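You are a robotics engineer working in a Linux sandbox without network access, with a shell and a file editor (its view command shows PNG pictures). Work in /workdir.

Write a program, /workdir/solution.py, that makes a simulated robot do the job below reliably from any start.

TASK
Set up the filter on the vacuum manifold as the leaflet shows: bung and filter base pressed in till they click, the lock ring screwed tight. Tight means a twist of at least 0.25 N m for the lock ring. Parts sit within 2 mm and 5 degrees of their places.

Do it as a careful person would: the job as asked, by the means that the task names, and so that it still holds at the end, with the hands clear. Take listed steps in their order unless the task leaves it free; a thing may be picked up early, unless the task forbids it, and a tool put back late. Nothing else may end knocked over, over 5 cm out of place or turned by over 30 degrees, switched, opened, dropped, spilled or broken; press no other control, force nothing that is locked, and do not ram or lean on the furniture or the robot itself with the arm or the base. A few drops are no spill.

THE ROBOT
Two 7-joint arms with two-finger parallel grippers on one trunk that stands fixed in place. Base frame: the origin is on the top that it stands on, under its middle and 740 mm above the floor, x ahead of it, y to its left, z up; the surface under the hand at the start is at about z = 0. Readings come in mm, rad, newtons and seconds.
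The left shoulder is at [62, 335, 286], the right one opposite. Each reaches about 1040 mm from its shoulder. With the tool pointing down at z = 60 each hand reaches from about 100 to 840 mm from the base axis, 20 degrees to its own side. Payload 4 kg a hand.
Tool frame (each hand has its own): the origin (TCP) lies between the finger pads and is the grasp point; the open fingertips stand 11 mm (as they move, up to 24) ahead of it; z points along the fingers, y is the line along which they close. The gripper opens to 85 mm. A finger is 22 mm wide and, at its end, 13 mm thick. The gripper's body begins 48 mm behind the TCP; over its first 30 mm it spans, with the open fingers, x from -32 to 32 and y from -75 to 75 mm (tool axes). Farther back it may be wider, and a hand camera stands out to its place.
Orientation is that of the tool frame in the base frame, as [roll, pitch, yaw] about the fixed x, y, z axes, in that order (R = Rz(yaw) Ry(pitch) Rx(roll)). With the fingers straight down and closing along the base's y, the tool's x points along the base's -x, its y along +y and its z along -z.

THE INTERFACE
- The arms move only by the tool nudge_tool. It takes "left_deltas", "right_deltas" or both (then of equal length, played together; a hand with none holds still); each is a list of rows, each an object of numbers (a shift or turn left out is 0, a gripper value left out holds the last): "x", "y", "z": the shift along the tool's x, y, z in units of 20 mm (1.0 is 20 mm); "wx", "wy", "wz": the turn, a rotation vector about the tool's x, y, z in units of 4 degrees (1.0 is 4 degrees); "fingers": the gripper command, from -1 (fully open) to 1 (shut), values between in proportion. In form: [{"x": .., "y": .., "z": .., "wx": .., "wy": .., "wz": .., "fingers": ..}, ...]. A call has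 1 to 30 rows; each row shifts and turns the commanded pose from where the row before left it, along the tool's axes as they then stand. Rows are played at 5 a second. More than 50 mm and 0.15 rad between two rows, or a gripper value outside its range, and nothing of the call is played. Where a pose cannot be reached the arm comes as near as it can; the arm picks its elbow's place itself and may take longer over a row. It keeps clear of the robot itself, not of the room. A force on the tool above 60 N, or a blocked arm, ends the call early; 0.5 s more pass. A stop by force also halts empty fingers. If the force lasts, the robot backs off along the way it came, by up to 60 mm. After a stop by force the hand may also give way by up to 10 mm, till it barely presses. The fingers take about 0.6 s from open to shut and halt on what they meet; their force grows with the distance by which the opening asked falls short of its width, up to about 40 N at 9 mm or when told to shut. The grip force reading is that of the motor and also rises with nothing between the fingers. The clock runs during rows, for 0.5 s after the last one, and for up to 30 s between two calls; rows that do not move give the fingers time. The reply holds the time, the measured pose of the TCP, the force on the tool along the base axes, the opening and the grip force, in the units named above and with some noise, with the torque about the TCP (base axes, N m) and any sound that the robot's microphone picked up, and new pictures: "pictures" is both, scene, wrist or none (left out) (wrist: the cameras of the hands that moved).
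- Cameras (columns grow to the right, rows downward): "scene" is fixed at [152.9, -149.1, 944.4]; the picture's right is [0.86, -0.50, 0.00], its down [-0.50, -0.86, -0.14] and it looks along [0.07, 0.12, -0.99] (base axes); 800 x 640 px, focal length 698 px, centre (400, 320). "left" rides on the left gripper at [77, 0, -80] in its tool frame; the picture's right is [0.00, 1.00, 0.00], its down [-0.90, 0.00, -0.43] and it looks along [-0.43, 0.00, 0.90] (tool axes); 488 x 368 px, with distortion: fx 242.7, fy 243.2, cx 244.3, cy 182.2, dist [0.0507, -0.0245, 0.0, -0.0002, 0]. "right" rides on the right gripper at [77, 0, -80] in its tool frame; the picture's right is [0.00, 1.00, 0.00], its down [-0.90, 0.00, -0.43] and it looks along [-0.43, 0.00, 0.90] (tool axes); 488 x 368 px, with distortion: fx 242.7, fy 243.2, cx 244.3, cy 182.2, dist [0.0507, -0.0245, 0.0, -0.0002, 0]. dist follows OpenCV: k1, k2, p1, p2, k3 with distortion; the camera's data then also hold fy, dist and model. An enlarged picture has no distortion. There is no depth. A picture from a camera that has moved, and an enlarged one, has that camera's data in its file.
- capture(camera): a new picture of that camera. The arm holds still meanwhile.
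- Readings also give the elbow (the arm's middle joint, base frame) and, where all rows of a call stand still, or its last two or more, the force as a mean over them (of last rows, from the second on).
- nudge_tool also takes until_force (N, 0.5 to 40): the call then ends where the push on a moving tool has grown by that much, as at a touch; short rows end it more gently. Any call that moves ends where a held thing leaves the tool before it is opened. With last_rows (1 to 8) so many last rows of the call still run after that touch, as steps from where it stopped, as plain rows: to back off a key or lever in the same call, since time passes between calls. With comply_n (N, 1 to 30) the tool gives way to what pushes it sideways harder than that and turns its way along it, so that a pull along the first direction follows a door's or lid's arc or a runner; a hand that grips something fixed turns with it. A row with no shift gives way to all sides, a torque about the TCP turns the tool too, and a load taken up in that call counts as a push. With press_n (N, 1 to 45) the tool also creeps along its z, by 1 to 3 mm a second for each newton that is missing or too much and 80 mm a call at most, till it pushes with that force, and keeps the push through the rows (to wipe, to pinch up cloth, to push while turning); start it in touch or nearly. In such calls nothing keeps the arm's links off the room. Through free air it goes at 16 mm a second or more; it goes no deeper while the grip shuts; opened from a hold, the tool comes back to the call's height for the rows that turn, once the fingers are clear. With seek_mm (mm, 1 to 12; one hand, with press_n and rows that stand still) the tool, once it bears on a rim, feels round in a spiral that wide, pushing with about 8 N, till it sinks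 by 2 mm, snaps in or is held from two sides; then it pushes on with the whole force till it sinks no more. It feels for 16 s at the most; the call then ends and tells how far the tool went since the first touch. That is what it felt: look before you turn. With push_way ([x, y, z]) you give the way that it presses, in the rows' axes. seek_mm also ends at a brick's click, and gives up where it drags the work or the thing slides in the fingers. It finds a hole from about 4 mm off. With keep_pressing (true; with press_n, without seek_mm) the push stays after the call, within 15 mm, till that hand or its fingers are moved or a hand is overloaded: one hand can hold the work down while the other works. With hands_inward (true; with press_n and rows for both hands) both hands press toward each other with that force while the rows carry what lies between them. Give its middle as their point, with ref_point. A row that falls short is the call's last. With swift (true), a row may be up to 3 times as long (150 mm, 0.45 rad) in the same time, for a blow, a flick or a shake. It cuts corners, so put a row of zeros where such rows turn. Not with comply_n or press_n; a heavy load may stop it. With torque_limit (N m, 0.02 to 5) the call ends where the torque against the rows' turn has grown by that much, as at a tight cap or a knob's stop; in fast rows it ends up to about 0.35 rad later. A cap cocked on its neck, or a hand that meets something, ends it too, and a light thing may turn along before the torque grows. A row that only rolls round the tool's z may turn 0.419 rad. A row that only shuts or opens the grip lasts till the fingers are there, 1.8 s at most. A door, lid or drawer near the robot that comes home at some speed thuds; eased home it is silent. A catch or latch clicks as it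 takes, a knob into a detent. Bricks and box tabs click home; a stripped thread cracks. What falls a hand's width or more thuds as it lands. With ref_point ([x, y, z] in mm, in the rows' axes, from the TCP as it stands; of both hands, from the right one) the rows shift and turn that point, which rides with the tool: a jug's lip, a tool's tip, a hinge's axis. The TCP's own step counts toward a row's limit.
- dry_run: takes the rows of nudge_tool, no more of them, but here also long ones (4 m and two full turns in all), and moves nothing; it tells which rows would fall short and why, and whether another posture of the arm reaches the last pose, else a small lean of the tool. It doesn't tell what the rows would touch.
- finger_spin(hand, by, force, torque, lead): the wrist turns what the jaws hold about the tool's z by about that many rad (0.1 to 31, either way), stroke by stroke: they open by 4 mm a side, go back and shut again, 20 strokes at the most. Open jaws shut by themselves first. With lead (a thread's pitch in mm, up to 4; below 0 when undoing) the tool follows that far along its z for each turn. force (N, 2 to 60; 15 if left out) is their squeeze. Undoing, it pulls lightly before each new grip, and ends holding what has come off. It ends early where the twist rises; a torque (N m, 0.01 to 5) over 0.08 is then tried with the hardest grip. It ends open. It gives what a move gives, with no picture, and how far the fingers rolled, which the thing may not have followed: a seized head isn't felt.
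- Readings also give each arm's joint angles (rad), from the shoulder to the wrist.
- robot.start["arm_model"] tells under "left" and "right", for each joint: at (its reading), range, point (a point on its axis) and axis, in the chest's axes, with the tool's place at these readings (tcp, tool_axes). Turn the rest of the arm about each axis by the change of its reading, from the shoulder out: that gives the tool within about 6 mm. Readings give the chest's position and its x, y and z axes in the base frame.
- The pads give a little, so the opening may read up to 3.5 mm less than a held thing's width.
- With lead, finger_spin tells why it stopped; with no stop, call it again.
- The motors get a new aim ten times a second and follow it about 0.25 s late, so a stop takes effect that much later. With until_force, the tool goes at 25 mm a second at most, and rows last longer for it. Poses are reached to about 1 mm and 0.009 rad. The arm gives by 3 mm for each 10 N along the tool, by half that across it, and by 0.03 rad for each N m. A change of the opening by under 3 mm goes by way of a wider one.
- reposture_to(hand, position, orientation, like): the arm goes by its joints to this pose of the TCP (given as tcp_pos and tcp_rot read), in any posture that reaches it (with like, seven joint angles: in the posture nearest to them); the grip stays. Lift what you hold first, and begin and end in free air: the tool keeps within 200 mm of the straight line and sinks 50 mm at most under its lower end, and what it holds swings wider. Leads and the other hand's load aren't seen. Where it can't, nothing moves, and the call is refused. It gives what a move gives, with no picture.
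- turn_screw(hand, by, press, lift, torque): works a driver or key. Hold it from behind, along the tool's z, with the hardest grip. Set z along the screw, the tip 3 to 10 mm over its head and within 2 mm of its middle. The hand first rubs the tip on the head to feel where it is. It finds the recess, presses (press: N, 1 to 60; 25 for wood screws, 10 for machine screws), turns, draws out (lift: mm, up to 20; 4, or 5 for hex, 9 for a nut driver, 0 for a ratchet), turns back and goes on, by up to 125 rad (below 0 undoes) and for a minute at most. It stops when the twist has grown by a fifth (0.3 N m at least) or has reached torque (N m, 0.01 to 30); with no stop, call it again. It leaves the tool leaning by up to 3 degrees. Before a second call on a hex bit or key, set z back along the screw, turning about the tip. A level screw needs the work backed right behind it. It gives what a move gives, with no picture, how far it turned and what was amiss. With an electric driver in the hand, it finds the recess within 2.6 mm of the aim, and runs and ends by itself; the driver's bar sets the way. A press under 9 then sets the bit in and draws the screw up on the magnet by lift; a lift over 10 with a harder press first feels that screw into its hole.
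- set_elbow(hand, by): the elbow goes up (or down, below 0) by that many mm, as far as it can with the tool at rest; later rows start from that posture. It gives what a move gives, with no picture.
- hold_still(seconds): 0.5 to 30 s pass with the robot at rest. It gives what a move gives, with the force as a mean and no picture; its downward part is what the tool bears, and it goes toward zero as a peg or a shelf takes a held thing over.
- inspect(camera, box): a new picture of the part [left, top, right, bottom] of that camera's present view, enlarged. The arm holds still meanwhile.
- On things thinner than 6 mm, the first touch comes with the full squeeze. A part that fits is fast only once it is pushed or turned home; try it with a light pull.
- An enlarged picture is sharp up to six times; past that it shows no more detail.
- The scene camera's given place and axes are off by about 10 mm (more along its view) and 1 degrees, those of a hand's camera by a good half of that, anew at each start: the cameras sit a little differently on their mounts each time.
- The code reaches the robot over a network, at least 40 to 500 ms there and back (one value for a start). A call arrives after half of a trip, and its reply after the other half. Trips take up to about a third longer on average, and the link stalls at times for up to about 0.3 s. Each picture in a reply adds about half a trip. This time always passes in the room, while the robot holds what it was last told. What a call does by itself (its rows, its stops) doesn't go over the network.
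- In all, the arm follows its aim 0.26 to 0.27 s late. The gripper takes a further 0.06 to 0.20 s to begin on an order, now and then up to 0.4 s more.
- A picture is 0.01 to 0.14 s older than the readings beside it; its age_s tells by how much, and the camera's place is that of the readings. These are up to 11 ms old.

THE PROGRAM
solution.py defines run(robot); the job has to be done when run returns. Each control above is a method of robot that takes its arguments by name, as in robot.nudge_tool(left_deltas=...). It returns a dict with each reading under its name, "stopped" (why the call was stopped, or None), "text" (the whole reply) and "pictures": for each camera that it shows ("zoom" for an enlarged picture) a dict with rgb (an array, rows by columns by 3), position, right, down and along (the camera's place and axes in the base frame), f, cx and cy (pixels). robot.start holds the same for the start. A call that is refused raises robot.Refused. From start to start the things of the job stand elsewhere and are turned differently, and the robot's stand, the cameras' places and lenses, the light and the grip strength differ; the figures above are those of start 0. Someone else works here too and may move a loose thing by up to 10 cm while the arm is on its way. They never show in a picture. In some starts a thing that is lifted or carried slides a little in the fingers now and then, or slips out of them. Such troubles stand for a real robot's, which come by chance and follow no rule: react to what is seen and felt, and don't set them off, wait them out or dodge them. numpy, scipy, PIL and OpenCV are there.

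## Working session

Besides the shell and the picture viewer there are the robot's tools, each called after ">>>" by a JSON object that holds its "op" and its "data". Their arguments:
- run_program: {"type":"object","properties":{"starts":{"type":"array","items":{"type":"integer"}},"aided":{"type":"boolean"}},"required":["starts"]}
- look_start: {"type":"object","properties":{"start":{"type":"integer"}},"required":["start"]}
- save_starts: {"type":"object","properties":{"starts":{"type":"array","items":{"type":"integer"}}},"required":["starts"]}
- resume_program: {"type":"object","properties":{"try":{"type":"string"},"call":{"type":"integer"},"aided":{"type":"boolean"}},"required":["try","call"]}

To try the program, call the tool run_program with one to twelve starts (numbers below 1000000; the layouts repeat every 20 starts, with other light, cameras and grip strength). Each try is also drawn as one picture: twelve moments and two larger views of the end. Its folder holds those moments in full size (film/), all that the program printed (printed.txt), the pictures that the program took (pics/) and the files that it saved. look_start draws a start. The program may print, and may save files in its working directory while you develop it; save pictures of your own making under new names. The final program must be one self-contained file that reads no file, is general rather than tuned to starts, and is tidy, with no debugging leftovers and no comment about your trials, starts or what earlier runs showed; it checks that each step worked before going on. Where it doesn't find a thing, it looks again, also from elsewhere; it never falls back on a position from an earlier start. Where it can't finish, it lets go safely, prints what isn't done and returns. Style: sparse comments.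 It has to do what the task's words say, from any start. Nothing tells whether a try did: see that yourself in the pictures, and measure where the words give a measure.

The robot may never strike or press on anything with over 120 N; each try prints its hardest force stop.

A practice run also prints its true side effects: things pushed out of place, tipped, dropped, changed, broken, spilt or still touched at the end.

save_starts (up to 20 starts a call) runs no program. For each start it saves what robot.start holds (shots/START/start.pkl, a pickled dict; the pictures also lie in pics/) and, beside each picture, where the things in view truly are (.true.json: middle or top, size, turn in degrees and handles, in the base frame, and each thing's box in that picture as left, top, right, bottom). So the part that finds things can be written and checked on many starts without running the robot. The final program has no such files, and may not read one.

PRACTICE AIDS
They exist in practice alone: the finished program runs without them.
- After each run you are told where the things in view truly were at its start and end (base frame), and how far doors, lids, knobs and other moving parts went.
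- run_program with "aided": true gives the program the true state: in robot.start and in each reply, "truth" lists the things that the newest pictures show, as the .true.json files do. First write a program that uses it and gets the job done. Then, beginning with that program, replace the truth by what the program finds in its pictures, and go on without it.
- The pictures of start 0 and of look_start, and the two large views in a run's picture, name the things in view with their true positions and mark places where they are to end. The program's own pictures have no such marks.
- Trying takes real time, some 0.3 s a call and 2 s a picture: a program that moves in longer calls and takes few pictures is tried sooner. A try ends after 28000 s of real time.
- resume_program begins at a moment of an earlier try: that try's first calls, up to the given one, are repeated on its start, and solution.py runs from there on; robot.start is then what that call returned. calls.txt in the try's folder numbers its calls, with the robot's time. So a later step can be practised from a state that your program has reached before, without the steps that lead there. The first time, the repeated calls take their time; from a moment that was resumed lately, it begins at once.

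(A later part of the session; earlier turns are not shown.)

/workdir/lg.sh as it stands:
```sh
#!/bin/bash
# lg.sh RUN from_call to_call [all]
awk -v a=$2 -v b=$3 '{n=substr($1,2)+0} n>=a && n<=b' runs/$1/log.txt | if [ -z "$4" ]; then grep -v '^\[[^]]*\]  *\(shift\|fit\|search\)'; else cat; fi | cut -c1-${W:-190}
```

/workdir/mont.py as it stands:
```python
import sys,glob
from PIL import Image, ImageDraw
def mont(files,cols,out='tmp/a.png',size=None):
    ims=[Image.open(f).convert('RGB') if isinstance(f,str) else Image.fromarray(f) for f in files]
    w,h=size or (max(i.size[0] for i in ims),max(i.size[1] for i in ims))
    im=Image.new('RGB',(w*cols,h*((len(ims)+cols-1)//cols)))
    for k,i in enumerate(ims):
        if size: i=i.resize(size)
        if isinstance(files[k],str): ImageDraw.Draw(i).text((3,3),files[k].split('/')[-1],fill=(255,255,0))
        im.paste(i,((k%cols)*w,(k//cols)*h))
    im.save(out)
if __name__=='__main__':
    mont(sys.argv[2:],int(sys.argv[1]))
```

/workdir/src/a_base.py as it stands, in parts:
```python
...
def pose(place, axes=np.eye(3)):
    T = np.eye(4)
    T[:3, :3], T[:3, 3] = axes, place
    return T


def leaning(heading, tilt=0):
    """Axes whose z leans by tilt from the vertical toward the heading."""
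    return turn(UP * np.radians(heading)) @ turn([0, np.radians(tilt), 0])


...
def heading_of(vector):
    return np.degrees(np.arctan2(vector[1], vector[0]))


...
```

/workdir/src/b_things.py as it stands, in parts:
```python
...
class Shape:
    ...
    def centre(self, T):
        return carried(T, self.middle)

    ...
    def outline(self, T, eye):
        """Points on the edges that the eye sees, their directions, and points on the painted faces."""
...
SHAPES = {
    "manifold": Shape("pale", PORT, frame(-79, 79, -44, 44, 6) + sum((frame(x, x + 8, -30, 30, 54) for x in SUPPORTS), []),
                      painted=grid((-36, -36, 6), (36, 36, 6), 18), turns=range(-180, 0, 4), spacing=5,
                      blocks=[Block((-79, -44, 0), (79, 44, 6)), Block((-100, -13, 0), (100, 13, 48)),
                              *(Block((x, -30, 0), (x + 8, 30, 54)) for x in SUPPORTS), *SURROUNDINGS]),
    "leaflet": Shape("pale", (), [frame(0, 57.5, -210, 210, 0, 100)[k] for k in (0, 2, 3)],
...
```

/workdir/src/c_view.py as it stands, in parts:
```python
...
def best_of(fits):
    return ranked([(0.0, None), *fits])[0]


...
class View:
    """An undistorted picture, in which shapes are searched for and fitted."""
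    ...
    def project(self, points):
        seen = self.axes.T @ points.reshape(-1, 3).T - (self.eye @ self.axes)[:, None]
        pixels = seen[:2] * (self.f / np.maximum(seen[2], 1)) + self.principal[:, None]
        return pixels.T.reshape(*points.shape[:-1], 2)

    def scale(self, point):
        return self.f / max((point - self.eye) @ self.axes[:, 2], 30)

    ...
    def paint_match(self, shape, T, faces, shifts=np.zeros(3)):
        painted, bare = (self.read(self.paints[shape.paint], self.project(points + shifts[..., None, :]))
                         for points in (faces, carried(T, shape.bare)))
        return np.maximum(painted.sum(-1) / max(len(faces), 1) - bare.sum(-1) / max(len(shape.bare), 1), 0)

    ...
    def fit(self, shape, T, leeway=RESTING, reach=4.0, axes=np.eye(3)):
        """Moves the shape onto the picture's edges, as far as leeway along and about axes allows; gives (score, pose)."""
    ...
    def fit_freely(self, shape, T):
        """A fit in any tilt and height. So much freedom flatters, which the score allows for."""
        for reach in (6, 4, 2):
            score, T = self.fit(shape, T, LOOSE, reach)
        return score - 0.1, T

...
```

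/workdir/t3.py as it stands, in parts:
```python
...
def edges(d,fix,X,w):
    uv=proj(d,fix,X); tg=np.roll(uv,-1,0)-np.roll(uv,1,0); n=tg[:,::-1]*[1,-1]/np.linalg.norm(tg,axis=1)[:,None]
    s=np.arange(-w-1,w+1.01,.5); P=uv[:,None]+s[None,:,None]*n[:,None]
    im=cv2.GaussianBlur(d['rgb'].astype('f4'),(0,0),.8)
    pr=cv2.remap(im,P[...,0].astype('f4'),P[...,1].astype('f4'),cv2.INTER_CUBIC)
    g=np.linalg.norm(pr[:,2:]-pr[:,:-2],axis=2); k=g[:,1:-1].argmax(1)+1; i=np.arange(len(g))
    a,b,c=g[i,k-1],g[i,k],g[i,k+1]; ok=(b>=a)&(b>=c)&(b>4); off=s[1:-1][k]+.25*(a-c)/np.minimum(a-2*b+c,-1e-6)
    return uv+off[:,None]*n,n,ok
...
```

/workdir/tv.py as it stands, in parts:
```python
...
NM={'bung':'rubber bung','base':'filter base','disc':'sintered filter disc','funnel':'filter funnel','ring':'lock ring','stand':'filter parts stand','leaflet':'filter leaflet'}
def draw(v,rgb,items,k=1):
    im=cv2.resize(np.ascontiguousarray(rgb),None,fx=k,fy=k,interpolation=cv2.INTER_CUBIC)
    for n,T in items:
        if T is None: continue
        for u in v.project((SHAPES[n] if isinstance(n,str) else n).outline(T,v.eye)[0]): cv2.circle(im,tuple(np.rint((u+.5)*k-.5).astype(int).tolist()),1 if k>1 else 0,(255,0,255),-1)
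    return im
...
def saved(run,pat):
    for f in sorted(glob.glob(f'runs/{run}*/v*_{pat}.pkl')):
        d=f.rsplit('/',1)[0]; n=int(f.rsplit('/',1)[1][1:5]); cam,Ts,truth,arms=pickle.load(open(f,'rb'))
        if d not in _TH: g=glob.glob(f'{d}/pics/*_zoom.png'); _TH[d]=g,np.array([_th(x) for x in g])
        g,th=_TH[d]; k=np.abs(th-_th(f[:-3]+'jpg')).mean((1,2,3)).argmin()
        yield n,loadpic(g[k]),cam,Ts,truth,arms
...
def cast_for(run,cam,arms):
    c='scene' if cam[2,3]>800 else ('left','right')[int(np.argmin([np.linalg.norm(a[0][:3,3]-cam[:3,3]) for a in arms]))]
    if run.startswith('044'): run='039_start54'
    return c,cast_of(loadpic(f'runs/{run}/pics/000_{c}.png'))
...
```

```bash
cd /workdir; for s in 100 101 102 103 104 106 107 108 109 110 111 112; do echo "== $s"; grep "DROPPED\|left the tool\|leant" runs/046_start$s/log.txt | cut -c1-150; done; python3 - <<'E'
from PIL import Image
import numpy as np
from mont import mont
ims=[]
for s in (100,101,103,104,110,112):
    im=Image.open(f'runs/046_start{s}/film.png').convert('RGB'); ims.append(np.array(im.crop((70,600,570,1000))))
mont(ims,3)
E
```

```text
== 100
[45 190s cpu99] DROPPED bung row 12 hand [350.4 -29.7 154. ] from axis [0.47 0.38]
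[139 546s cpu295] DROPPED base row 4 hand [ 322.4 -141.8  195.2] from axis [ -27.53 -111.72]
== 101
[45 190s cpu102] DROPPED bung row 12 hand [349.   67.9 153.6] from axis [-0.92 -1.92]
[133 449s cpu217] DROPPED base row 7 hand [348.8  71.6 196.4] from axis [-1.12  1.78]
[212 720s cpu407] DROPPED disc row 9 hand [349.5  70.6 199.2] from axis [-0.42  0.78]
[239 821s cpu454] DROPPED ring row 12 hand [ 378.5 -298.6  122.6] from axis [  28.58 -368.42]
[256 882s cpu473]    ! ['stopped in row 9 (left hand): the held thing left the tool; the commanded pose is now the measured one']
[306 1036s cpu534] DROPPED funnel row 7 hand [349.7  67.7 260.6] from axis [-0.22 -2.12]
== 102
[45 199s cpu112] DROPPED bung row 4 hand [349.1 -30.4 152.2] from axis [-0.75 -0.28]
[109 391s cpu187] DROPPED base row 8 hand [348.2 -31.4 195.3] from axis [-1.65 -1.28]
[163 581s cpu393]    ! ['heard: thud', 'stopped in row 7 (right hand): the held thing left the tool; the commanded pose is now the measured one']
[164 582s cpu393] DROPPED disc row 14 hand [ 405.8 -237.5  197.3] from axis [  55.95 -207.38]
[176 618s cpu408]    ! ['stopped in row 5 (right hand): the held thing left the tool; the commanded pose is now the measured one']
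[224 752s cpu456] DROPPED funnel row 3 hand [276.2 142.  261.9] from axis [-73.65 172.12]
[241 821s cpu485]    ! ['stopped in row 7 (right hand): the held thing left the tool; the commanded pose is now the measured one']
[314 1131s cpu769] DROPPED ring row 10 hand [323.7 -14.6 285.6] from axis [-26.15  15.52]
[337 1208s cpu799]    ! ['heard: thud', 'stopped in row 9 (left hand): the held thing left the tool; the commanded pose is now the measured one']
== 103
[45 185s cpu100] DROPPED bung row 8 hand [336.5  71.7 151.3] from axis [-13.5    1.82]
[60 270s cpu180]    ! ['heard: thud', 'stopped in row 29 (right hand): the held thing left the tool; the commanded pose is now the measured one']
[123 566s cpu370]    ! ['stopped in row 8 (right hand): the held thing left the tool; the commanded pose is now the measured one']
[177 713s cpu422] DROPPED base row 9 hand [350.1  71.6 193.2] from axis [0.1  1.72]
[232 899s cpu659] DROPPED disc row 11 hand [350.2  69.4 198.7] from axis [ 0.2  -0.48]
[291 1054s cpu721] DROPPED funnel row 3 hand [339.9 126.3 261. ] from axis [-10.1   56.42]
== 104
[51 215s cpu112] DROPPED bung row 9 hand [302.2 121.5 154.9] from axis [2.32 1.68]
== 106
[47 189s cpu125] DROPPED bung row 7 hand [252.2 -29.7 153.1] from axis [2.33 0.4 ]
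[118 434s cpu274] DROPPED base row 3 hand [289.2 -58.4 194.9] from axis [ 39.33 -28.3 ]
[182 595s cpu333] DROPPED disc row 7 hand [250.8 -27.8 200.3] from axis [0.93 2.3 ]
[235 758s cpu432] DROPPED funnel row 15 hand [249.6 -29.9 260.4] from axis [-0.27  0.2 ]
[252 807s cpu452] DROPPED ring row 11 hand [250.5 -29.8 284.2] from axis [0.63 0.3 ]
== 107
[49 209s cpu116] DROPPED bung row 10 hand [349.6  69.9 154.3] from axis [-0.41 -0.02]
[96 361s cpu206] DROPPED base row 7 hand [350.8  69.5 195.6] from axis [ 0.79 -0.42]
[3035 6104s cpu812]    ! ['stopped in row 4 (left hand): the held thing left the tool; the commanded pose is now the measured one']
== 108
[53 232s cpu164] DROPPED bung row 3 hand [344.4  96.6 153.2] from axis [-5.65 26.83]
[248 823s cpu523] DROPPED disc row 5 hand [351.5  17.  198.3] from axis [  1.45 -52.77]
[299 1006s cpu645] DROPPED funnel row 8 hand [349.4  68.3 260.6] from axis [-0.65 -1.47]
[316 1057s cpu667] DROPPED ring row 10 hand [319.3  30.  283.8] from axis [-30.75 -39.77]
[341 1141s cpu704]    ! ['stopped in row 7 (right hand): the held thing left the tool; the commanded pose is now the measured one']
== 109
[54 217s cpu122] DROPPED bung row 13 hand [339.1 -14.  152.1] from axis [-10.87  16.18]
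[157 567s cpu339] DROPPED base row 2 hand [376.4 -81.4 197.7] from axis [ 26.43 -51.22]
[209 700s cpu383] DROPPED disc row 8 hand [349.2 -30.5 197.5] from axis [-0.77 -0.32]
[265 844s cpu436] DROPPED funnel row 14 hand [350.5 -31.1 260.6] from axis [ 0.53 -0.92]
[284 898s cpu458] DROPPED ring row 8 hand [244.    1.3 285.2] from axis [-105.97   31.48]
== 110
[45 194s cpu114] DROPPED bung row 12 hand [348.8  68.2 151.9] from axis [-1.21 -1.64]
[194 941s cpu590] DROPPED base row 7 hand [351.2  68.  195.1] from axis [ 1.19 -1.84]
== 111
[47 191s cpu128] DROPPED bung row 1 hand [270.6  90.  122.9] from axis [-79.32 120.11]
[95 319s cpu174] DROPPED base row 10 hand [350.8 -30.2 193.7] from axis [ 0.88 -0.09]
== 112
[45 188s cpu97] DROPPED bung row 7 hand [350.3 -31.5 153.4] from axis [ 0.35 -1.27]
[138 529s cpu296] DROPPED base row 10 hand [353.1 -29.6 196.1] from axis [3.15 0.63]
[190 685s cpu353] DROPPED disc row 6 hand [348.6 -30.9 198.1] from axis [-1.35 -0.67]
```

View /workdir/tmp/a.png

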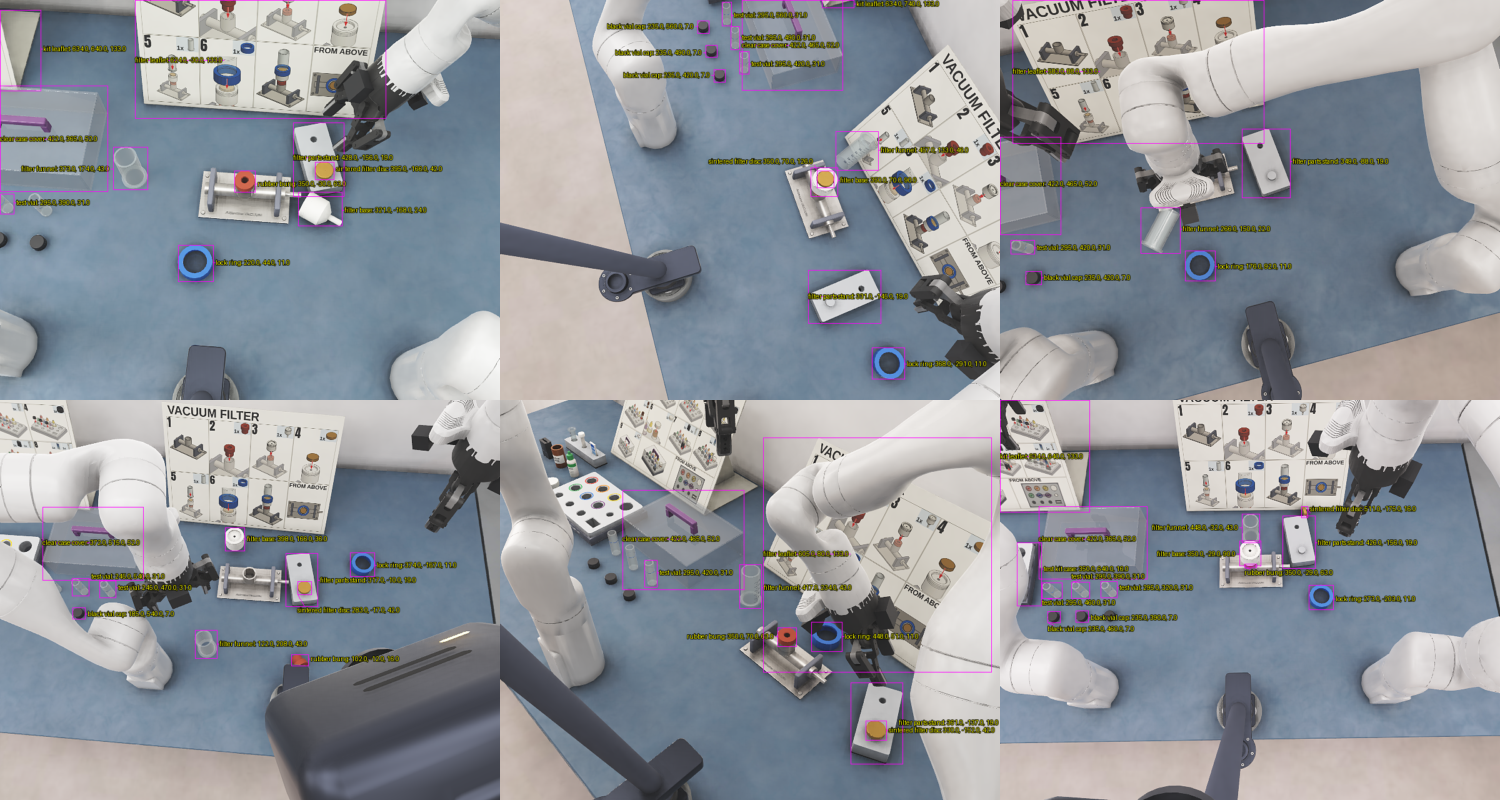

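```bash
cd /workdir && W=190 ./lg.sh 046_start103 291 330 all | grep -v "shift\|fit stand\|fit ring" | head -90
```

```text
[291 1054s cpu721]   fingers right 50 -> 50.8 0.0 at [339.9 126.3 261. ] F [-0.16  0.2   0.2 ] 0.0s
[291 1054s cpu721] DROPPED funnel row 3 hand [339.9 126.3 261. ] from axis [-10.1   56.42]
[291 1054s cpu722]   plan right [338. 113. 256.] h105 t0 way [256] from q [ 1.15  0.58  0.23  1.22 -0.13  1.36  1.04] 1.4s
[293 1056s cpu725]   plan right [382. 102. 256.] h45 t0 way [256] from q [ 1.16  0.55  0.26  1.28 -0.14  1.32  0.93] 1.9s
[295 1062s cpu727]   plan right [393.  58. 256.] h-15 t0 way [256] from q [ 1.22  0.62  0.53  1.23 -0.3   1.37  0.08] 1.8s
[297 1068s cpu728]   sits funnel False [0. 0. 0.] tilt 0.0 7.0s
[297 1068s cpu728] FAILED in put_on the funnel doesn't sit right
[297 1068s cpu728] === step; stack ['bung', 'base', 'disc'] ['thud', 'snap', 'snap', 'pop', 'thud']
[297 1068s cpu729]   plan right [ 400. -540.  410.] h0 t0 way [410] from q [ 1.3   0.59  0.79  1.35 -0.42  1.36 -0.78] 1.1s
[299 1075s cpu733]    search funnel 0.22 [322.48  37.12  48.5 ] tilt 0 1.2s ([266.0, 150.0, 22.0], 93)
[299 1075s cpu745]    search funnel 0.39 [264.94 148.86  21.53] tilt 93 9.3s ([266.0, 150.0, 22.0], 93)
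[299 1075s cpu748]    search funnel 0.34 [321.14  32.68  27.53] tilt 93 2.4s ([266.0, 150.0, 22.0], 93)
[299 1075s cpu750]    search funnel 0.25 [308.77 -79.64  51.53] tilt 93 2.1s ([266.0, 150.0, 22.0], 93)
[299 1075s cpu751]    search funnel 0.22 [325.1   69.59 147.53] tilt 93 1.3s ([266.0, 150.0, 22.0], 93)
[299 1075s cpu752]    search funnel 0.22 [324.21  69.5  151.53] tilt 93 1.2s ([266.0, 150.0, 22.0], 93)
[299 1075s cpu757]    search funnel 0.25 [359.95  19.86  54.09] tilt 25 4.8s ([266.0, 150.0, 22.0], 93)
[299 1075s cpu762]    search funnel 0.25 [339.22  29.55  47.28] tilt 60 4.9s ([266.0, 150.0, 22.0], 93)
[299 1075s cpu767]    search funnel 0.25 [316.22  98.56  44.18] tilt 120 4.5s ([266.0, 150.0, 22.0], 93)
[299 1075s cpu771]    search funnel 0.27 [359.33  31.35  52.78] tilt 155 4.0s ([266.0, 150.0, 22.0], 93)
[299 1075s cpu771]    fit freely funnel 0.30 [265.09 148.37  22.98] moved [ 0.14 -0.49  1.45] tilt 88.8 ([266.0, 150.0, 22.0], 93)
[299 1075s cpu771]    fit freely funnel 0.31 [265.1  148.33  23.11] moved [ 0.1  -0.53  1.58] tilt 89.0 ([266.0, 150.0, 22.0], 93)
[299 1075s cpu771]    fit freely funnel 0.28 [266.17 148.33  20.39] moved [-0.8   0.19 -1.14] tilt 91.8 ([266.0, 150.0, 22.0], 93)
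[299 1075s cpu773]   noticed ['stand', 'ring']
[299 1075s cpu776]    search funnel 0.20 [-5.18 -7.84 42.5 ] tilt 180 3.0s ([266.0, 150.0, 22.0], 93)
[299 1075s cpu777]    search funnel 0.24 [323.84  36.93  48.5 ] tilt 0 1.3s ([266.0, 150.0, 22.0], 93)
[299 1075s cpu804]    search funnel 0.40 [264.75 149.    21.53] tilt 93 24.0s ([266.0, 150.0, 22.0], 93)
[299 1075s cpu807]    search funnel 0.37 [321.23  30.85  27.53] tilt 93 2.2s ([266.0, 150.0, 22.0], 93)
[299 1075s cpu809]    search funnel 0.26 [301.72 -80.45  51.53] tilt 93 2.1s ([266.0, 150.0, 22.0], 93)
[299 1075s cpu810]    search funnel 0.25 [328.68  88.48 147.53] tilt 93 1.3s ([266.0, 150.0, 22.0], 93)
[299 1075s cpu816]    search funnel 0.25 [359.6   18.    54.09] tilt 25 4.6s ([266.0, 150.0, 22.0], 93)
[299 1075s cpu820]    search funnel 0.26 [316.44  36.72  47.28] tilt 60 4.4s ([266.0, 150.0, 22.0], 93)
[299 1075s cpu824]    search funnel 0.24 [324.77  86.93  44.18] tilt 120 4.1s ([266.0, 150.0, 22.0], 93)
[299 1075s cpu828]    search funnel 0.26 [359.33  31.33  52.78] tilt 155 4.1s ([266.0, 150.0, 22.0], 93)
[299 1075s cpu829]    fit freely funnel 0.30 [265.12 148.34  23.01] moved [ 0.37 -0.66  1.48] tilt 88.9 ([266.0, 150.0, 22.0], 93)
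[299 1075s cpu829]    fit freely funnel 0.26 [321.04  30.76  28.16] moved [-0.19 -0.09  0.63] tilt 91.7 ([266.0, 150.0, 22.0], 93)
[299 1075s cpu829]    fit freely funnel 0.28 [266.18 148.31  20.42] moved [ 0.21  0.19 -1.11] tilt 91.8 ([266.0, 150.0, 22.0], 93)
[299 1075s cpu829]    fit freely funnel 0.28 [266.19 148.32  20.33] moved [-1.24  1.37 -1.2 ] tilt 91.8 ([266.0, 150.0, 22.0], 93)
[299 1075s cpu831]   noticed []
[299 1075s cpu831] take funnel
[299 1075s cpu835]   plan left [350.  70. 259.] h-15 t0 way [259] from q [-0.37  0.2   0.25  1.31 -0.05  1.63  0.62] 3.6s
[299 1075s cpu836]   plan left [350.  70. 341.] h-15 t0 way [341] from q [-0.37  0.2   0.25  1.31 -0.05  1.63  0.62] 1.0s
[301 1110s cpu838]    search funnel 0.26 [281.6  137.99  42.5 ] tilt 0 1.5s ([266.0, 150.0, 22.0], 93)
[301 1110s cpu839]    search funnel 0.21 [378.9   99.42  48.5 ] tilt 0 1.3s ([266.0, 150.0, 22.0], 93)
[301 1110s cpu846]    search funnel 0.32 [266.27 150.67  21.53] tilt 93 4.2s ([266.0, 150.0, 22.0], 93)
[301 1110s cpu848]    search funnel 0.33 [377.14  33.1   27.53] tilt 93 2.0s ([266.0, 150.0, 22.0], 93)
[301 1110s cpu850]    search funnel 0.25 [374.23 -67.93  51.53] tilt 93 1.9s ([266.0, 150.0, 22.0], 93)
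[301 1110s cpu851]    search funnel 0.27 [366.35  63.26 147.53] tilt 93 1.4s ([266.0, 150.0, 22.0], 93)
[301 1110s cpu853]    search funnel 0.27 [364.21  63.44 151.53] tilt 93 1.2s ([266.0, 150.0, 22.0], 93)
[301 1110s cpu857]    search funnel 0.23 [377.4   20.62  54.09] tilt 25 4.3s ([266.0, 150.0, 22.0], 93)
[301 1110s cpu861]    search funnel 0.28 [378.74  38.39  47.28] tilt 60 4.3s ([266.0, 150.0, 22.0], 93)
[301 1110s cpu865]    search funnel 0.29 [378.73  96.22  44.18] tilt 120 4.1s ([266.0, 150.0, 22.0], 93)
[301 1110s cpu870]    search funnel 0.23 [378.62  34.24  52.78] tilt 155 4.3s ([266.0, 150.0, 22.0], 93)
[301 1110s cpu872]   noticed ['stand', 'ring']
[301 1110s cpu874]   plan left [340.  10. 290.] h-30 t0 way [290] from q [ 0.44  0.21 -0.36  1.53  0.07  1.42 -0.54] 1.8s
[303 1141s cpu877]    search funnel 0.21 [377.42   3.81  48.5 ] tilt 180 1.4s ([266.0, 150.0, 22.0], 93)
[303 1141s cpu885]    search funnel 0.30 [262.23 154.93  21.53] tilt 93 4.4s ([266.0, 150.0, 22.0], 93)
[303 1141s cpu887]    search funnel 0.35 [376.81  28.34  27.53] tilt 93 2.1s ([266.0, 150.0, 22.0], 93)
[303 1141s cpu889]    search funnel 0.21 [371.51 -73.12  51.53] tilt 93 2.0s ([266.0, 150.0, 22.0], 93)
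[303 1141s cpu896]    search funnel 0.24 [334.59 101.63  54.09] tilt 25 4.3s ([266.0, 150.0, 22.0], 93)
[303 1141s cpu900]    search funnel 0.27 [357.97  41.89  47.28] tilt 60 3.9s ([266.0, 150.0, 22.0], 93)
[303 1141s cpu903]    search funnel 0.24 [361.71  34.34  44.18] tilt 120 3.6s ([266.0, 150.0, 22.0], 93)
[303 1141s cpu907]    search funnel 0.22 [338.55  14.9   52.78] tilt 155 3.9s ([266.0, 150.0, 22.0], 93)
[303 1141s cpu910]   noticed ['stand', 'ring']
[303 1141s cpu912]   plan left [340. 230. 290.] h0 t0 way [290] from q [ 0.55  0.34 -0.42  1.54  0.15  1.3  -0.46] 2.1s
[305 1174s cpu915]    search funnel 0.21 [378.86 134.1   48.5 ] tilt 180 1.4s ([266.0, 150.0, 22.0], 93)
[305 1174s cpu923]    search funnel 0.37 [265.52 150.55  21.53] tilt 93 6.0s ([266.0, 150.0, 22.0], 93)
[305 1174s cpu925]    search funnel 0.27 [377.46 110.89  27.53] tilt 93 2.0s ([266.0, 150.0, 22.0], 93)
[305 1174s cpu931]    search funnel 0.34 [364.06 113.11  54.09] tilt 25 2.9s ([266.0, 150.0, 22.0], 93)
[305 1174s cpu934]    search funnel 0.32 [338.41  98.39  47.28] tilt 60 3.0s ([266.0, 150.0, 22.0], 93)
[305 1174s cpu937]    search funnel 0.29 [359.16  95.07  44.18] tilt 120 2.8s ([266.0, 150.0, 22.0], 93)
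[305 1174s cpu940]    search funnel 0.28 [363.74 112.43  52.78] tilt 155 2.8s ([266.0, 150.0, 22.0], 93)
[305 1174s cpu940]    fit freely funnel 0.26 [266.77 151.52  24.62] moved [1.26 0.97 3.09] tilt 94.0 ([266.0, 150.0, 22.0], 93)
[305 1174s cpu940]    fit freely funnel 0.27 [266.84 151.61  24.9 ] moved [1.18 0.89 3.37] tilt 94.1 ([266.0, 150.0, 22.0], 93)
[305 1174s cpu942]   noticed ['ring']
[305 1174s cpu945]   plan left [560.  10. 290.] h0 t0 way [290] from q [ 0.16  0.01 -0.18  1.91  0.    1.22 -0.34] 2.6s
[307 1208s cpu948]    search funnel 0.22 [382.19  28.07  48.5 ] tilt 0 1.0s ([266.0, 150.0, 22.0], 93)
[307 1208s cpu953]    search funnel 0.32 [392.29  31.64  21.53] tilt 93 4.6s ([266.0, 150.0, 22.0], 93)
[307 1208s cpu955]    search funnel 0.45 [387.56  31.22  27.53] tilt 93 1.5s ([266.0, 150.0, 22.0], 93)
[307 1208s cpu956]    search funnel 0.20 [420.13 -71.84  51.53] tilt 93 0.9s ([266.0, 150.0, 22.0], 93)
[307 1208s cpu959]    search funnel 0.23 [374.94  92.34  54.09] tilt 25 2.2s ([266.0, 150.0, 22.0], 93)
[307 1208s cpu962]    search funnel 0.39 [377.29 109.06  47.28] tilt 60 2.3s ([266.0, 150.0, 22.0], 93)
[307 1208s cpu964]    search funnel 0.28 [397.9   77.06  44.18] tilt 120 2.3s ([266.0, 150.0, 22.0], 93)
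[307 1208s cpu966]    search funnel 0.23 [386.52 108.65  52.78] tilt 155 2.2s ([266.0, 150.0, 22.0], 93)
[307 1208s cpu966]    fit freely funnel 0.34 [388.89  30.17  29.48] moved [ 1.33 -1.05  1.95] tilt 90.0 ([266.0, 150.0, 22.0], 93)
[307 1208s cpu967]    fit freely funnel 0.34 [388.72  30.15  29.28] moved [ 1.04 -0.13  1.75] tilt 90.0 ([266.0, 150.0, 22.0], 93)
[307 1208s cpu967]    fit freely funnel 0.34 [388.9   30.11  29.51] moved [ 1.34 -1.09  1.98] tilt 90.2 ([266.0, 150.0, 22.0], 93)
[307 1208s cpu967]    fit freely funnel 0.34 [388.72  30.11  29.27] moved [1.08 0.18 1.74] tilt 90.0 ([266.0, 150.0, 22.0], 93)
[307 1208s cpu968]    fit freely funnel 0.30 [375.43 116.05  46.85] moved [-0.87  0.18 -0.43] tilt 57.5 ([266.0, 150.0, 22.0], 93)
[307 1208s cpu969]   noticed ['funnel']
[307 1208s cpu969] FAILED in plan there is no free way for the hand
```

```bash
cd /workdir && W=190 ./lg.sh 046_start107 96 135 all | grep -v "shift\|fit stand\|fit ring\|fit disc\|fit funnel" | head -70
```

```text
[96 361s cpu206]   fingers right 59 -> 58.9 0.1 at [350.8  69.5 195.6] F [ 0.08 -0.14  0.12] 0.0s
[96 361s cpu206] DROPPED base row 7 hand [350.8  69.5 195.6] from axis [ 0.79 -0.42]
[96 361s cpu206] FAILED in put_on the base doesn't sit right
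[96 361s cpu206] === step; stack ['bung'] ['snap']
[96 361s cpu208]   plan right [ 400. -540.  410.] h0 t0 way [410] from q [ 0.6   0.6  -0.56  1.5   0.34  1.13 -1.49] 1.4s
[98 368s cpu209]    fit base 0.66 [349.06  69.17  90.  ] moved [-0.95 -0.74  0.  ] tilt 0.0 ([350.0, 70.0, 90.0], 0)
[98 368s cpu212]    search base 0.43 [255.21 184.89  36.  ] tilt 180 2.6s ([350.0, 70.0, 90.0], 0)
[98 368s cpu213]    search base 0.40 [377.02  68.93  42.  ] tilt 180 1.8s ([350.0, 70.0, 90.0], 0)
[98 368s cpu215]    search base 0.28 [ 280.33 -117.14   66.  ] tilt 0 1.6s ([350.0, 70.0, 90.0], 0)
[98 368s cpu216]    search base 0.66 [349.06  69.18  90.  ] tilt 0 1.4s ([350.0, 70.0, 90.0], 0)
[98 368s cpu218]    search base 0.65 [342.41  69.83 114.  ] tilt 0 1.5s ([350.0, 70.0, 90.0], 0)
[98 368s cpu218]   noticed ['stand', 'base', 'disc', 'funnel', 'ring']
[98 368s cpu218] take base
[98 368s cpu223]   plan left [349.  69. 174.] h-45 t0 way [174] from q [ 0.27  0.32  1.2   1.32 -0.3   1.69  0.88] 4.4s
[98 368s cpu225]   plan left [349.  69. 256.] h-45 t0 way [256] from q [ 0.27  0.32  1.2   1.32 -0.3   1.69  0.88] 1.7s
[100 389s cpu225]    fit base 0.69 [349.96  69.41  90.  ] moved [0.89 0.24 0.  ] tilt 0.0 ([350.0, 70.0, 90.0], 0)
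[100 389s cpu227]    search base 0.51 [228.27 219.67  36.  ] tilt 180 2.1s ([350.0, 70.0, 90.0], 0)
[100 389s cpu229]    search base 0.32 [321.6   96.31  42.  ] tilt 180 1.7s ([350.0, 70.0, 90.0], 0)
[100 389s cpu230]    search base 0.70 [349.94  69.42  90.  ] tilt 0 1.4s ([350.0, 70.0, 90.0], 0)
[100 389s cpu232]    search base 0.34 [359.69  63.34 114.  ] tilt 0 1.4s ([350.0, 70.0, 90.0], 0)
[100 389s cpu232]   noticed ['base', 'funnel']
[100 389s cpu235]   plan left [350.  69. 174.] h-45 t-0 way [174] from q [ 1.27  0.28  0.7   1.76 -0.2   1.18  0.27] 2.4s
[102 400s cpu235]    fit base 0.82 [349.87  69.57  90.  ] moved [-0.07  0.16  0.  ] tilt 0.0 ([350.0, 70.0, 90.0], 0)
[102 400s cpu235]    fit freely base 0.73 [349.91  69.51  90.12] moved [ 0.04 -0.06  0.12] tilt 0.1 ([350.0, 70.0, 90.0], 0)
[107 409s cpu235]    ! ['heard: snap, pop']
[107 409s cpu235]   fingers left 0 -> 46.8 36.3 at [350.2  69.6 126.9] F [-0.61  0.7   1.84] 0.0s
[109 412s cpu235] put_on left
[109 412s cpu237]   plan left [350.  70. 196.] h-45 t0 way [196] from q [ 1.22  0.33  0.65  1.85 -0.23  1.03  0.3 ] 1.4s
[112 416s cpu237]    fit base 0.71 [349.81  69.69 158.7 ] moved [ 0.05 -0.08  0.  ] tilt 0.0 ([350.0, 70.0, 159.0], 0)
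[112 416s cpu237]    fit base 0.72 [349.81  69.7  158.69] moved [ 0.05 -0.07  1.99] tilt 0.0 ([350.0, 70.0, 159.0], 0)
[112 416s cpu237]    fit base 0.37 [349.76  69.76 155.05] moved [ 0.   -0.01  0.35] tilt 0.1 ([350.0, 70.0, 159.0], 0)
[112 416s cpu237]    fit base 0.37 [350.05  69.5  153.07] moved [ 0.29 -0.27  0.36] tilt 0.2 ([350.0, 70.0, 159.0], 0)
[112 416s cpu237]    fit base 0.32 [349.8   69.69 151.15] moved [ 0.04 -0.08  0.45] tilt 0.0 ([350.0, 70.0, 159.0], 0)
[112 416s cpu238]    fit base 0.34 [349.83  69.64 148.48] moved [ 0.07 -0.13 -0.22] tilt 0.2 ([350.0, 70.0, 159.0], 0)
[112 416s cpu238]    fit base 0.33 [349.69  69.78 147.93] moved [-0.07  0.01  1.23] tilt 0.1 ([350.0, 70.0, 159.0], 0)
[112 416s cpu238]   gauge base foot [-0.58  0.   72.9 ] -> [-0.52  0.02 72.91] turned 0.0
[120 433s cpu238]    ! ["stopped in row 5 (left hand): the force on the tool changed by as much as was asked; the commanded pose now lies on the row's line, as far along as th"]
[126 441s cpu238]   sink push 8.4 at [350.2  69.4 126.8] over 4.4 F [-1.33  1.06  7.45] foot-axis [ 0.11 -0.39 53.89] 0.1s
[129 447s cpu238]    fit base 0.74 [349.82  69.72 159.18] moved [-0.01  0.   -0.01] tilt 0.1 ([350.0, 70.0, 159.0], 0)
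[129 447s cpu238]    fit base 0.73 [349.81  69.73 159.16] moved [-0.02  0.01  1.97] tilt 0.1 ([350.0, 70.0, 159.0], 0)
[129 447s cpu238]    fit base 0.39 [349.81  69.76 155.46] moved [-0.02  0.04  0.27] tilt 0.1 ([350.0, 70.0, 159.0], 0)
[129 447s cpu239]    fit base 0.38 [350.03  69.53 153.48] moved [ 0.2  -0.19  0.29] tilt 0.1 ([350.0, 70.0, 159.0], 0)
[129 447s cpu239]    fit base 0.34 [349.8   69.7  151.54] moved [-0.03 -0.02  0.35] tilt 0.1 ([350.0, 70.0, 159.0], 0)
[129 447s cpu239]    fit base 0.32 [349.83  69.67 148.75] moved [-0.   -0.05 -0.44] tilt 0.0 ([350.0, 70.0, 159.0], 0)
[129 447s cpu239]    fit base 0.33 [349.73  69.78 148.37] moved [-0.1   0.07  1.18] tilt 0.1 ([350.0, 70.0, 159.0], 0)
[129 447s cpu239]   gauge base foot [-0.52  0.02 72.91] -> [-0.52  0.02 72.92] turned 0.0
```

```bash
cd /workdir && cat > t38.py <<'E'
from tv import *
# crops round the true place of a part, with edge map and paint
def crops(run,name,ns,pat='notice',R=70):
    ims=[]; sh=SHAPES[name]
    for n,pic,cam,Ts,truth,arms in saved(run,pat):
        if n not in ns: continue
        c,cast=cast_for(run,cam,arms); v=View(pic,cam,cast); t=truth[NM[name]]; C=np.array(t['centre'],float)
        fits=[]
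        for h in range(0,360,10):
            T=leaning(h,t['tilt']); fits.append(v.fit(sh,pose(C-T@sh.middle,T),reach=4))
            if t['tilt']%180<3: break
        s,T=best_of(fits); pts,ways,faces=sh.outline(T,v.eye); pm=v.paint_match(sh,T,faces)
        print(run,n,c,f'score {s:.2f} paint {pm:.2f} edges {s/max(pm,1e-3)**.5:.2f}',sh.centre(T),C,t['tilt'],round(heading_of(T[:3,2])),'free',round(v.fit_freely(sh,T)[0],2))
        u=v.project(C); sc=v.scale(C); k=4; r=int(R*sc*k); x,y=(u*k).astype(int)
        for rgb,items in ((pic['rgb'],[]),((np.dstack([v.paints[sh.paint]*0.6,v.edges.max(0),v.edges.max(0)])*255).astype(np.uint8),[(name,T)])):
            im=cv2.copyMakeBorder(draw(v,rgb,items,k),r,r,r,r,cv2.BORDER_CONSTANT); ims.append(cv2.resize(im[y:y+2*r,x:x+2*r],(380,380),interpolation=cv2.INTER_AREA))
    return ims
if __name__=='__main__':
    ims=[]
    for a in eval(sys.argv[1]): ims+=crops(*a)
    mont(ims,4)
E
OMP_NUM_THREADS=1 python3 t38.py "[('046_start103','funnel',(298,301,303,305)),('046_start101','funnel',(313,314,316,318))]"; ls runs/046_start101 | grep "v03[0-3].*jpg"
```

```text
046_start103 301 left score 0.31 paint 0.76 edges 0.36 [266.56 150.41  22.  ] [266. 150.  22.] 93 -40 free 0.22
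046_start103 303 left score 0.28 paint 0.72 edges 0.33 [267.63 150.18  22.  ] [266. 150.  22.] 93 -40 free 0.17
046_start103 305 left score 0.37 paint 0.76 edges 0.42 [265.84 150.84  22.  ] [266. 150.  22.] 93 -40 free 0.26
046_start101 314 scene score 0.47 paint 0.99 edges 0.47 [455.18 132.02  46.  ] [455. 134.  46.] 146 -169 free 0.37
046_start101 316 left score 0.41 paint 0.99 edges 0.41 [455.53 132.96  46.  ] [455. 134.  46.] 146 -168 free 0.34
046_start101 318 left score 0.40 paint 1.00 edges 0.40 [455.95 133.56  46.  ] [455. 134.  46.] 146 -167 free 0.33
v0308_funnel.jpg
v0310_funnel.jpg
v0312_funnel.jpg
v0314_notice.jpg
v0316_notice.jpg
v0318_notice.jpg
v0320_notice.jpg
v0322_notice.jpg
v0324_notice.jpg
v0326_notice.jpg
v0328_disc.jpg
v0331_notice.jpg
v0333_notice.jpg
v0336_notice.jpg
v0339_notice.jpg
```

View /workdir/tmp/a.png

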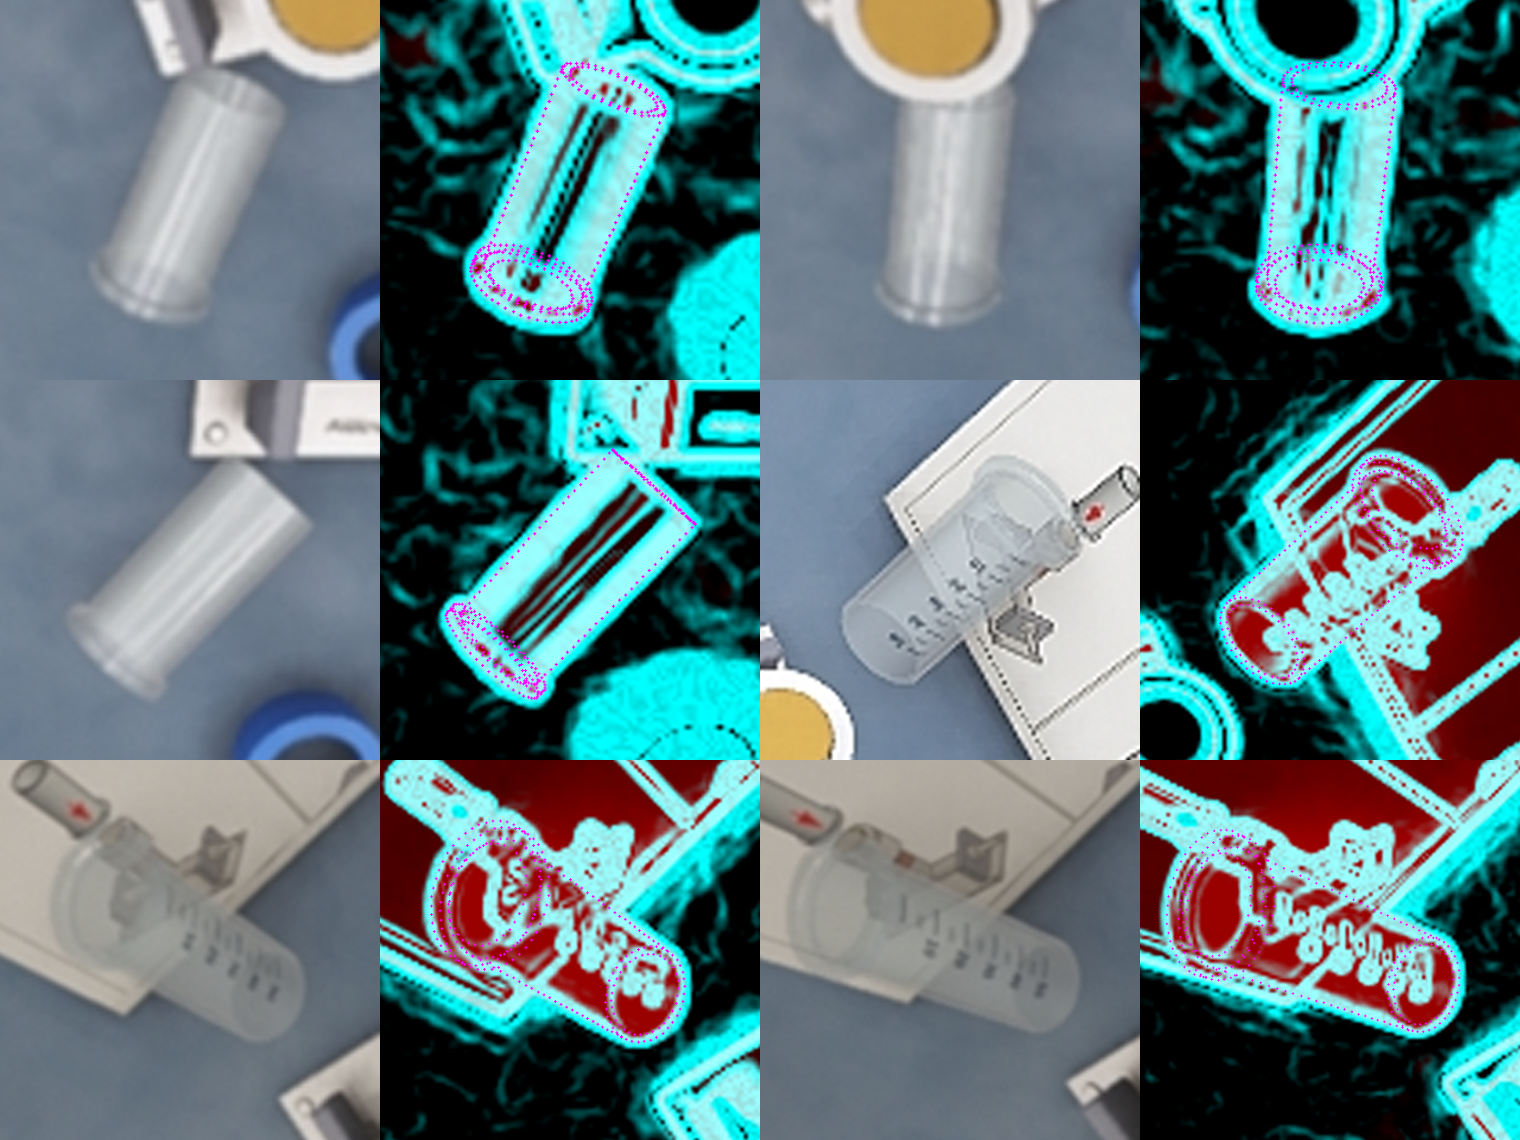

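```bash
cd /workdir && f(){ echo "=== $1"; W=175 ./lg.sh 046_start$1 $2 $3 all | grep -v "shift\|fit stand" | grep -v "search [a-z]* 0.[23]\|fit freely [a-z]* 0.[23]" | grep -v "fit \($4\)" | head -$5; }; f 100 139 150 "ring\|disc\|funnel" 32; f 104 51 75 "ring\|disc\|funnel\|base" 30; f 112 190 330 "ring\|funnel" 400 | grep -v "plan \|noticed" | head -50
```

```text
=== 100
[139 546s cpu295]   fingers left 59 -> 58.7 0.0 at [ 322.4 -141.8  195.2] F [-0.08  0.07 -0.07] 0.0s
[139 546s cpu295] DROPPED base row 4 hand [ 322.4 -141.8  195.2] from axis [ -27.53 -111.72]
[139 546s cpu295] FAILED in put_on the base slipped out of the fingers
[139 546s cpu295] === step; stack ['bung'] ['snap', 'thud']
[139 546s cpu296]   plan left [400. 540. 410.] h0 t0 way [410] from q [ 0.86  0.67 -0.36  1.32  0.24  1.2  -1.11] 1.3s
[141 553s cpu321]    search base 0.68 [ 320.71 -165.7    23.45] tilt 90 17.5s ([321.0, -168.0, 24.0], 90)
[141 553s cpu331]   noticed ['stand', 'base', 'disc', 'funnel', 'ring']
[141 553s cpu331] take base
[141 553s cpu331] FAILED in plan there is no free way for the hand
[141 553s cpu334]   plan right [ 321. -166.  250.] h15 t0 way [250] from q [-0.49  0.19  0.08  1.3  -0.02  1.64  0.57] 2.7s
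[143 588s cpu335]    search stand 0.46 [ 428.04 -155.6     0.  ] tilt 0 0.8s ([428.0, -156.0, 19.0], 0)
[143 588s cpu335]    fit base 0.63 [ 321.2  -167.08   23.45] moved [ 0.49 -1.38  0.  ] tilt 90.0 ([321.0, -168.0, 24.0], 90)
[143 588s cpu342]   noticed ['stand', 'base', 'disc']
[143 588s cpu342] FAILED in plan there is no free way for the hand
[143 588s cpu343]   plan right [ 400. -540.  410.] h0 t0 way [410] from q [ 0.13  0.1  -0.46  1.97  0.05  1.09 -0.36] 1.0s
[144 601s cpu343] FAILED in plan there is no free way for the hand
[144 601s cpu343] FAILED in take the fingers have no room at the base
[144 601s cpu343] make_room base
[144 601s cpu343] FAILED in make_room the base can't be reached
[144 601s cpu343] === step; stack ['bung'] ['snap', 'thud']
[145 601s cpu364]    search base 0.69 [ 320.67 -165.71   23.45] tilt 90 14.4s ([321.0, -168.0, 24.0], 90)
[145 601s cpu372]   noticed ['stand', 'base', 'disc', 'funnel', 'ring']
[145 601s cpu372] take base
[145 601s cpu373] FAILED in plan there is no free way for the hand
[145 601s cpu376]   plan right [ 321. -166.  250.] h-15 t0 way [250] from q [-0.47  0.21  0.11  1.29 -0.03  1.64  0.58] 3.2s
[147 636s cpu377]    search stand 0.52 [ 427.68 -156.38    0.  ] tilt 0 1.0s ([428.0, -156.0, 19.0], 0)
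[147 636s cpu377]    fit base 0.59 [ 320.59 -168.47   23.45] moved [-0.09 -2.76  0.  ] tilt 90.0 ([321.0, -168.0, 24.0], 90)
[147 636s cpu388]    search base 0.61 [ 320.59 -168.4    23.45] tilt 90 4.3s ([321.0, -168.0, 24.0], 90)
[147 636s cpu397]   noticed ['stand', 'base', 'disc']
[147 636s cpu397] FAILED in plan there is no free way for the hand
[147 636s cpu397]   plan right [ 400. -540.  410.] h30 t0 way [410] from q [ 0.18  0.1  -0.41  1.97  0.04  1.09 -0.88] 0.6s
[148 662s cpu397] FAILED in plan there is no free way for the hand
=== 104
[51 215s cpu112]   fingers right 45 -> 45.3 0.1 at [302.2 121.5 154.9] F [-0.11 -0.4  -0.33] 0.0s
[51 215s cpu112] DROPPED bung row 9 hand [302.2 121.5 154.9] from axis [2.32 1.68]
[51 215s cpu112] FAILED in put_on the bung doesn't sit right
[51 215s cpu112] === step; stack [] []
[51 215s cpu113]   plan right [ 400. -540.  410.] h0 t0 way [410] from q [ 0.62  0.77 -0.82  1.48  0.59  1.15 -0.24] 1.4s
[53 223s cpu119]   noticed ['stand', 'base', 'disc', 'funnel', 'ring']
[53 223s cpu126]   noticed []
[53 223s cpu126] take bung
[53 223s cpu131]   plan right [300. 120. 126.] h90 t0 way [126] from q [-0.91  0.25 -0.48  1.28  0.11  1.65  0.45] 4.8s
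[53 223s cpu133]   plan right [300. 120. 250.] h90 t0 way [250] from q [-0.91  0.25 -0.48  1.28  0.11  1.65  0.45] 2.2s
[55 248s cpu135]   noticed ['stand', 'base', 'disc']
[55 248s cpu136]   plan right [ 400. -540.  410.] h0 t0 way [410] from q [ 0.58  0.71 -0.95  1.32  0.57  1.4   0.06] 1.2s
[56 258s cpu138]   plan left [340.  10. 290.] h-30 t0 way [410, 'J', 290] from q [ 1.9  -0.25  2.3   1.33  0.18  1.64  0.43] 1.7s
[60 266s cpu139]   noticed ['stand', 'base', 'disc']
[60 266s cpu141]   plan left [340. 230. 290.] h-30 t0 way [290] from q [ 1.56  0.41  1.04  1.58 -0.36  1.36  0.05] 2.2s
[62 273s cpu142]   noticed ['base']
[62 273s cpu144]   plan left [120.  10. 290.] h-60 t0 way [290] from q [ 1.57 -0.07  1.19  1.95  0.06  1.21  0.12] 2.3s
[64 280s cpu149]    search bung 0.52 [101.21 -11.22  15.85] tilt 77 2.0s ([102.0, -12.0, 16.0], 76)
[64 280s cpu149]    fit freely bung 0.42 [101.22 -11.28  16.16] moved [ 0.   -0.06  0.3 ] tilt 76.5 ([102.0, -12.0, 16.0], 76)
[64 280s cpu149]    fit freely bung 0.42 [101.17 -11.25  16.03] moved [-0.04 -0.02  0.18] tilt 76.5 ([102.0, -12.0, 16.0], 76)
[64 280s cpu150]    fit freely bung 0.43 [101.21 -11.28  16.34] moved [-1.78  0.7   0.49] tilt 76.6 ([102.0, -12.0, 16.0], 76)
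[64 280s cpu150]    fit freely bung 0.42 [101.1  -11.2   15.66] moved [ 2.34 -4.13 -0.2 ] tilt 76.5 ([102.0, -12.0, 16.0], 76)
[64 280s cpu150]   noticed ['bung', 'disc']
[64 280s cpu151] FAILED in plan there is no free way for the hand
[64 280s cpu153]   plan left [400. 540. 410.] h0 t0 way [410] from q [ 1.87  0.06  0.52  1.86 -0.03  1.23 -0.29] 1.8s
[65 295s cpu156] FAILED in plan there is no free way for the hand
[65 295s cpu156] FAILED in take the fingers have no room at the bung
[65 295s cpu156] make_room bung
[65 295s cpu156] FAILED in make_room the bung can't be reached
[65 295s cpu156] === step; stack [] []
=== 112
[190 685s cpu353]   fingers right 43 -> 44.1 0.1 at [348.6 -30.9 198.1] F [ 0.02 -0.06 -0.16] 0.0s
[190 685s cpu353] DROPPED disc row 6 hand [348.6 -30.9 198.1] from axis [-1.35 -0.67]
[198 710s cpu363]   sits disc False [0. 0. 0.] tilt 0.0 9.7s
[198 710s cpu363] FAILED in put_on the disc doesn't sit right
[198 710s cpu363] === step; stack ['bung', 'base'] ['snap', 'snap', 'pop']
[201 721s cpu372]    search funnel 0.56 [448.03 -32.54  42.5 ] tilt 0 2.2s ([448.0, -32.0, 43.0], 0)
[201 721s cpu381] take disc
[213 790s cpu404]    search funnel 0.60 [449.26 -32.51  42.5 ] tilt 0 1.2s ([448.0, -32.0, 43.0], 0)
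[222 828s cpu421]    search ring 0.47 [ 273.11 -203.3    10.5 ] tilt 0 0.7s ([273.0, -203.0, 11.0], 0)
[241 896s cpu442] FAILED in take the disc is nowhere to be seen
[241 896s cpu442] === step; stack ['bung', 'base'] ['snap', 'snap', 'pop']
[243 901s cpu450]    search funnel 0.56 [448.15 -32.55  42.5 ] tilt 0 2.0s ([448.0, -32.0, 43.0], 0)
[243 901s cpu457] take disc
[289 1081s cpu505] FAILED in take the disc is nowhere to be seen
[289 1081s cpu505] === step; stack ['bung', 'base'] ['snap', 'snap', 'pop']
[291 1086s cpu513]    search funnel 0.56 [448.06 -32.54  42.5 ] tilt 0 2.0s ([448.0, -32.0, 43.0], 0)
[291 1086s cpu521] take disc
[303 1148s cpu543]    search funnel 0.61 [447.27 -32.17  42.5 ] tilt 0 1.5s ([448.0, -32.0, 43.0], 0)
```

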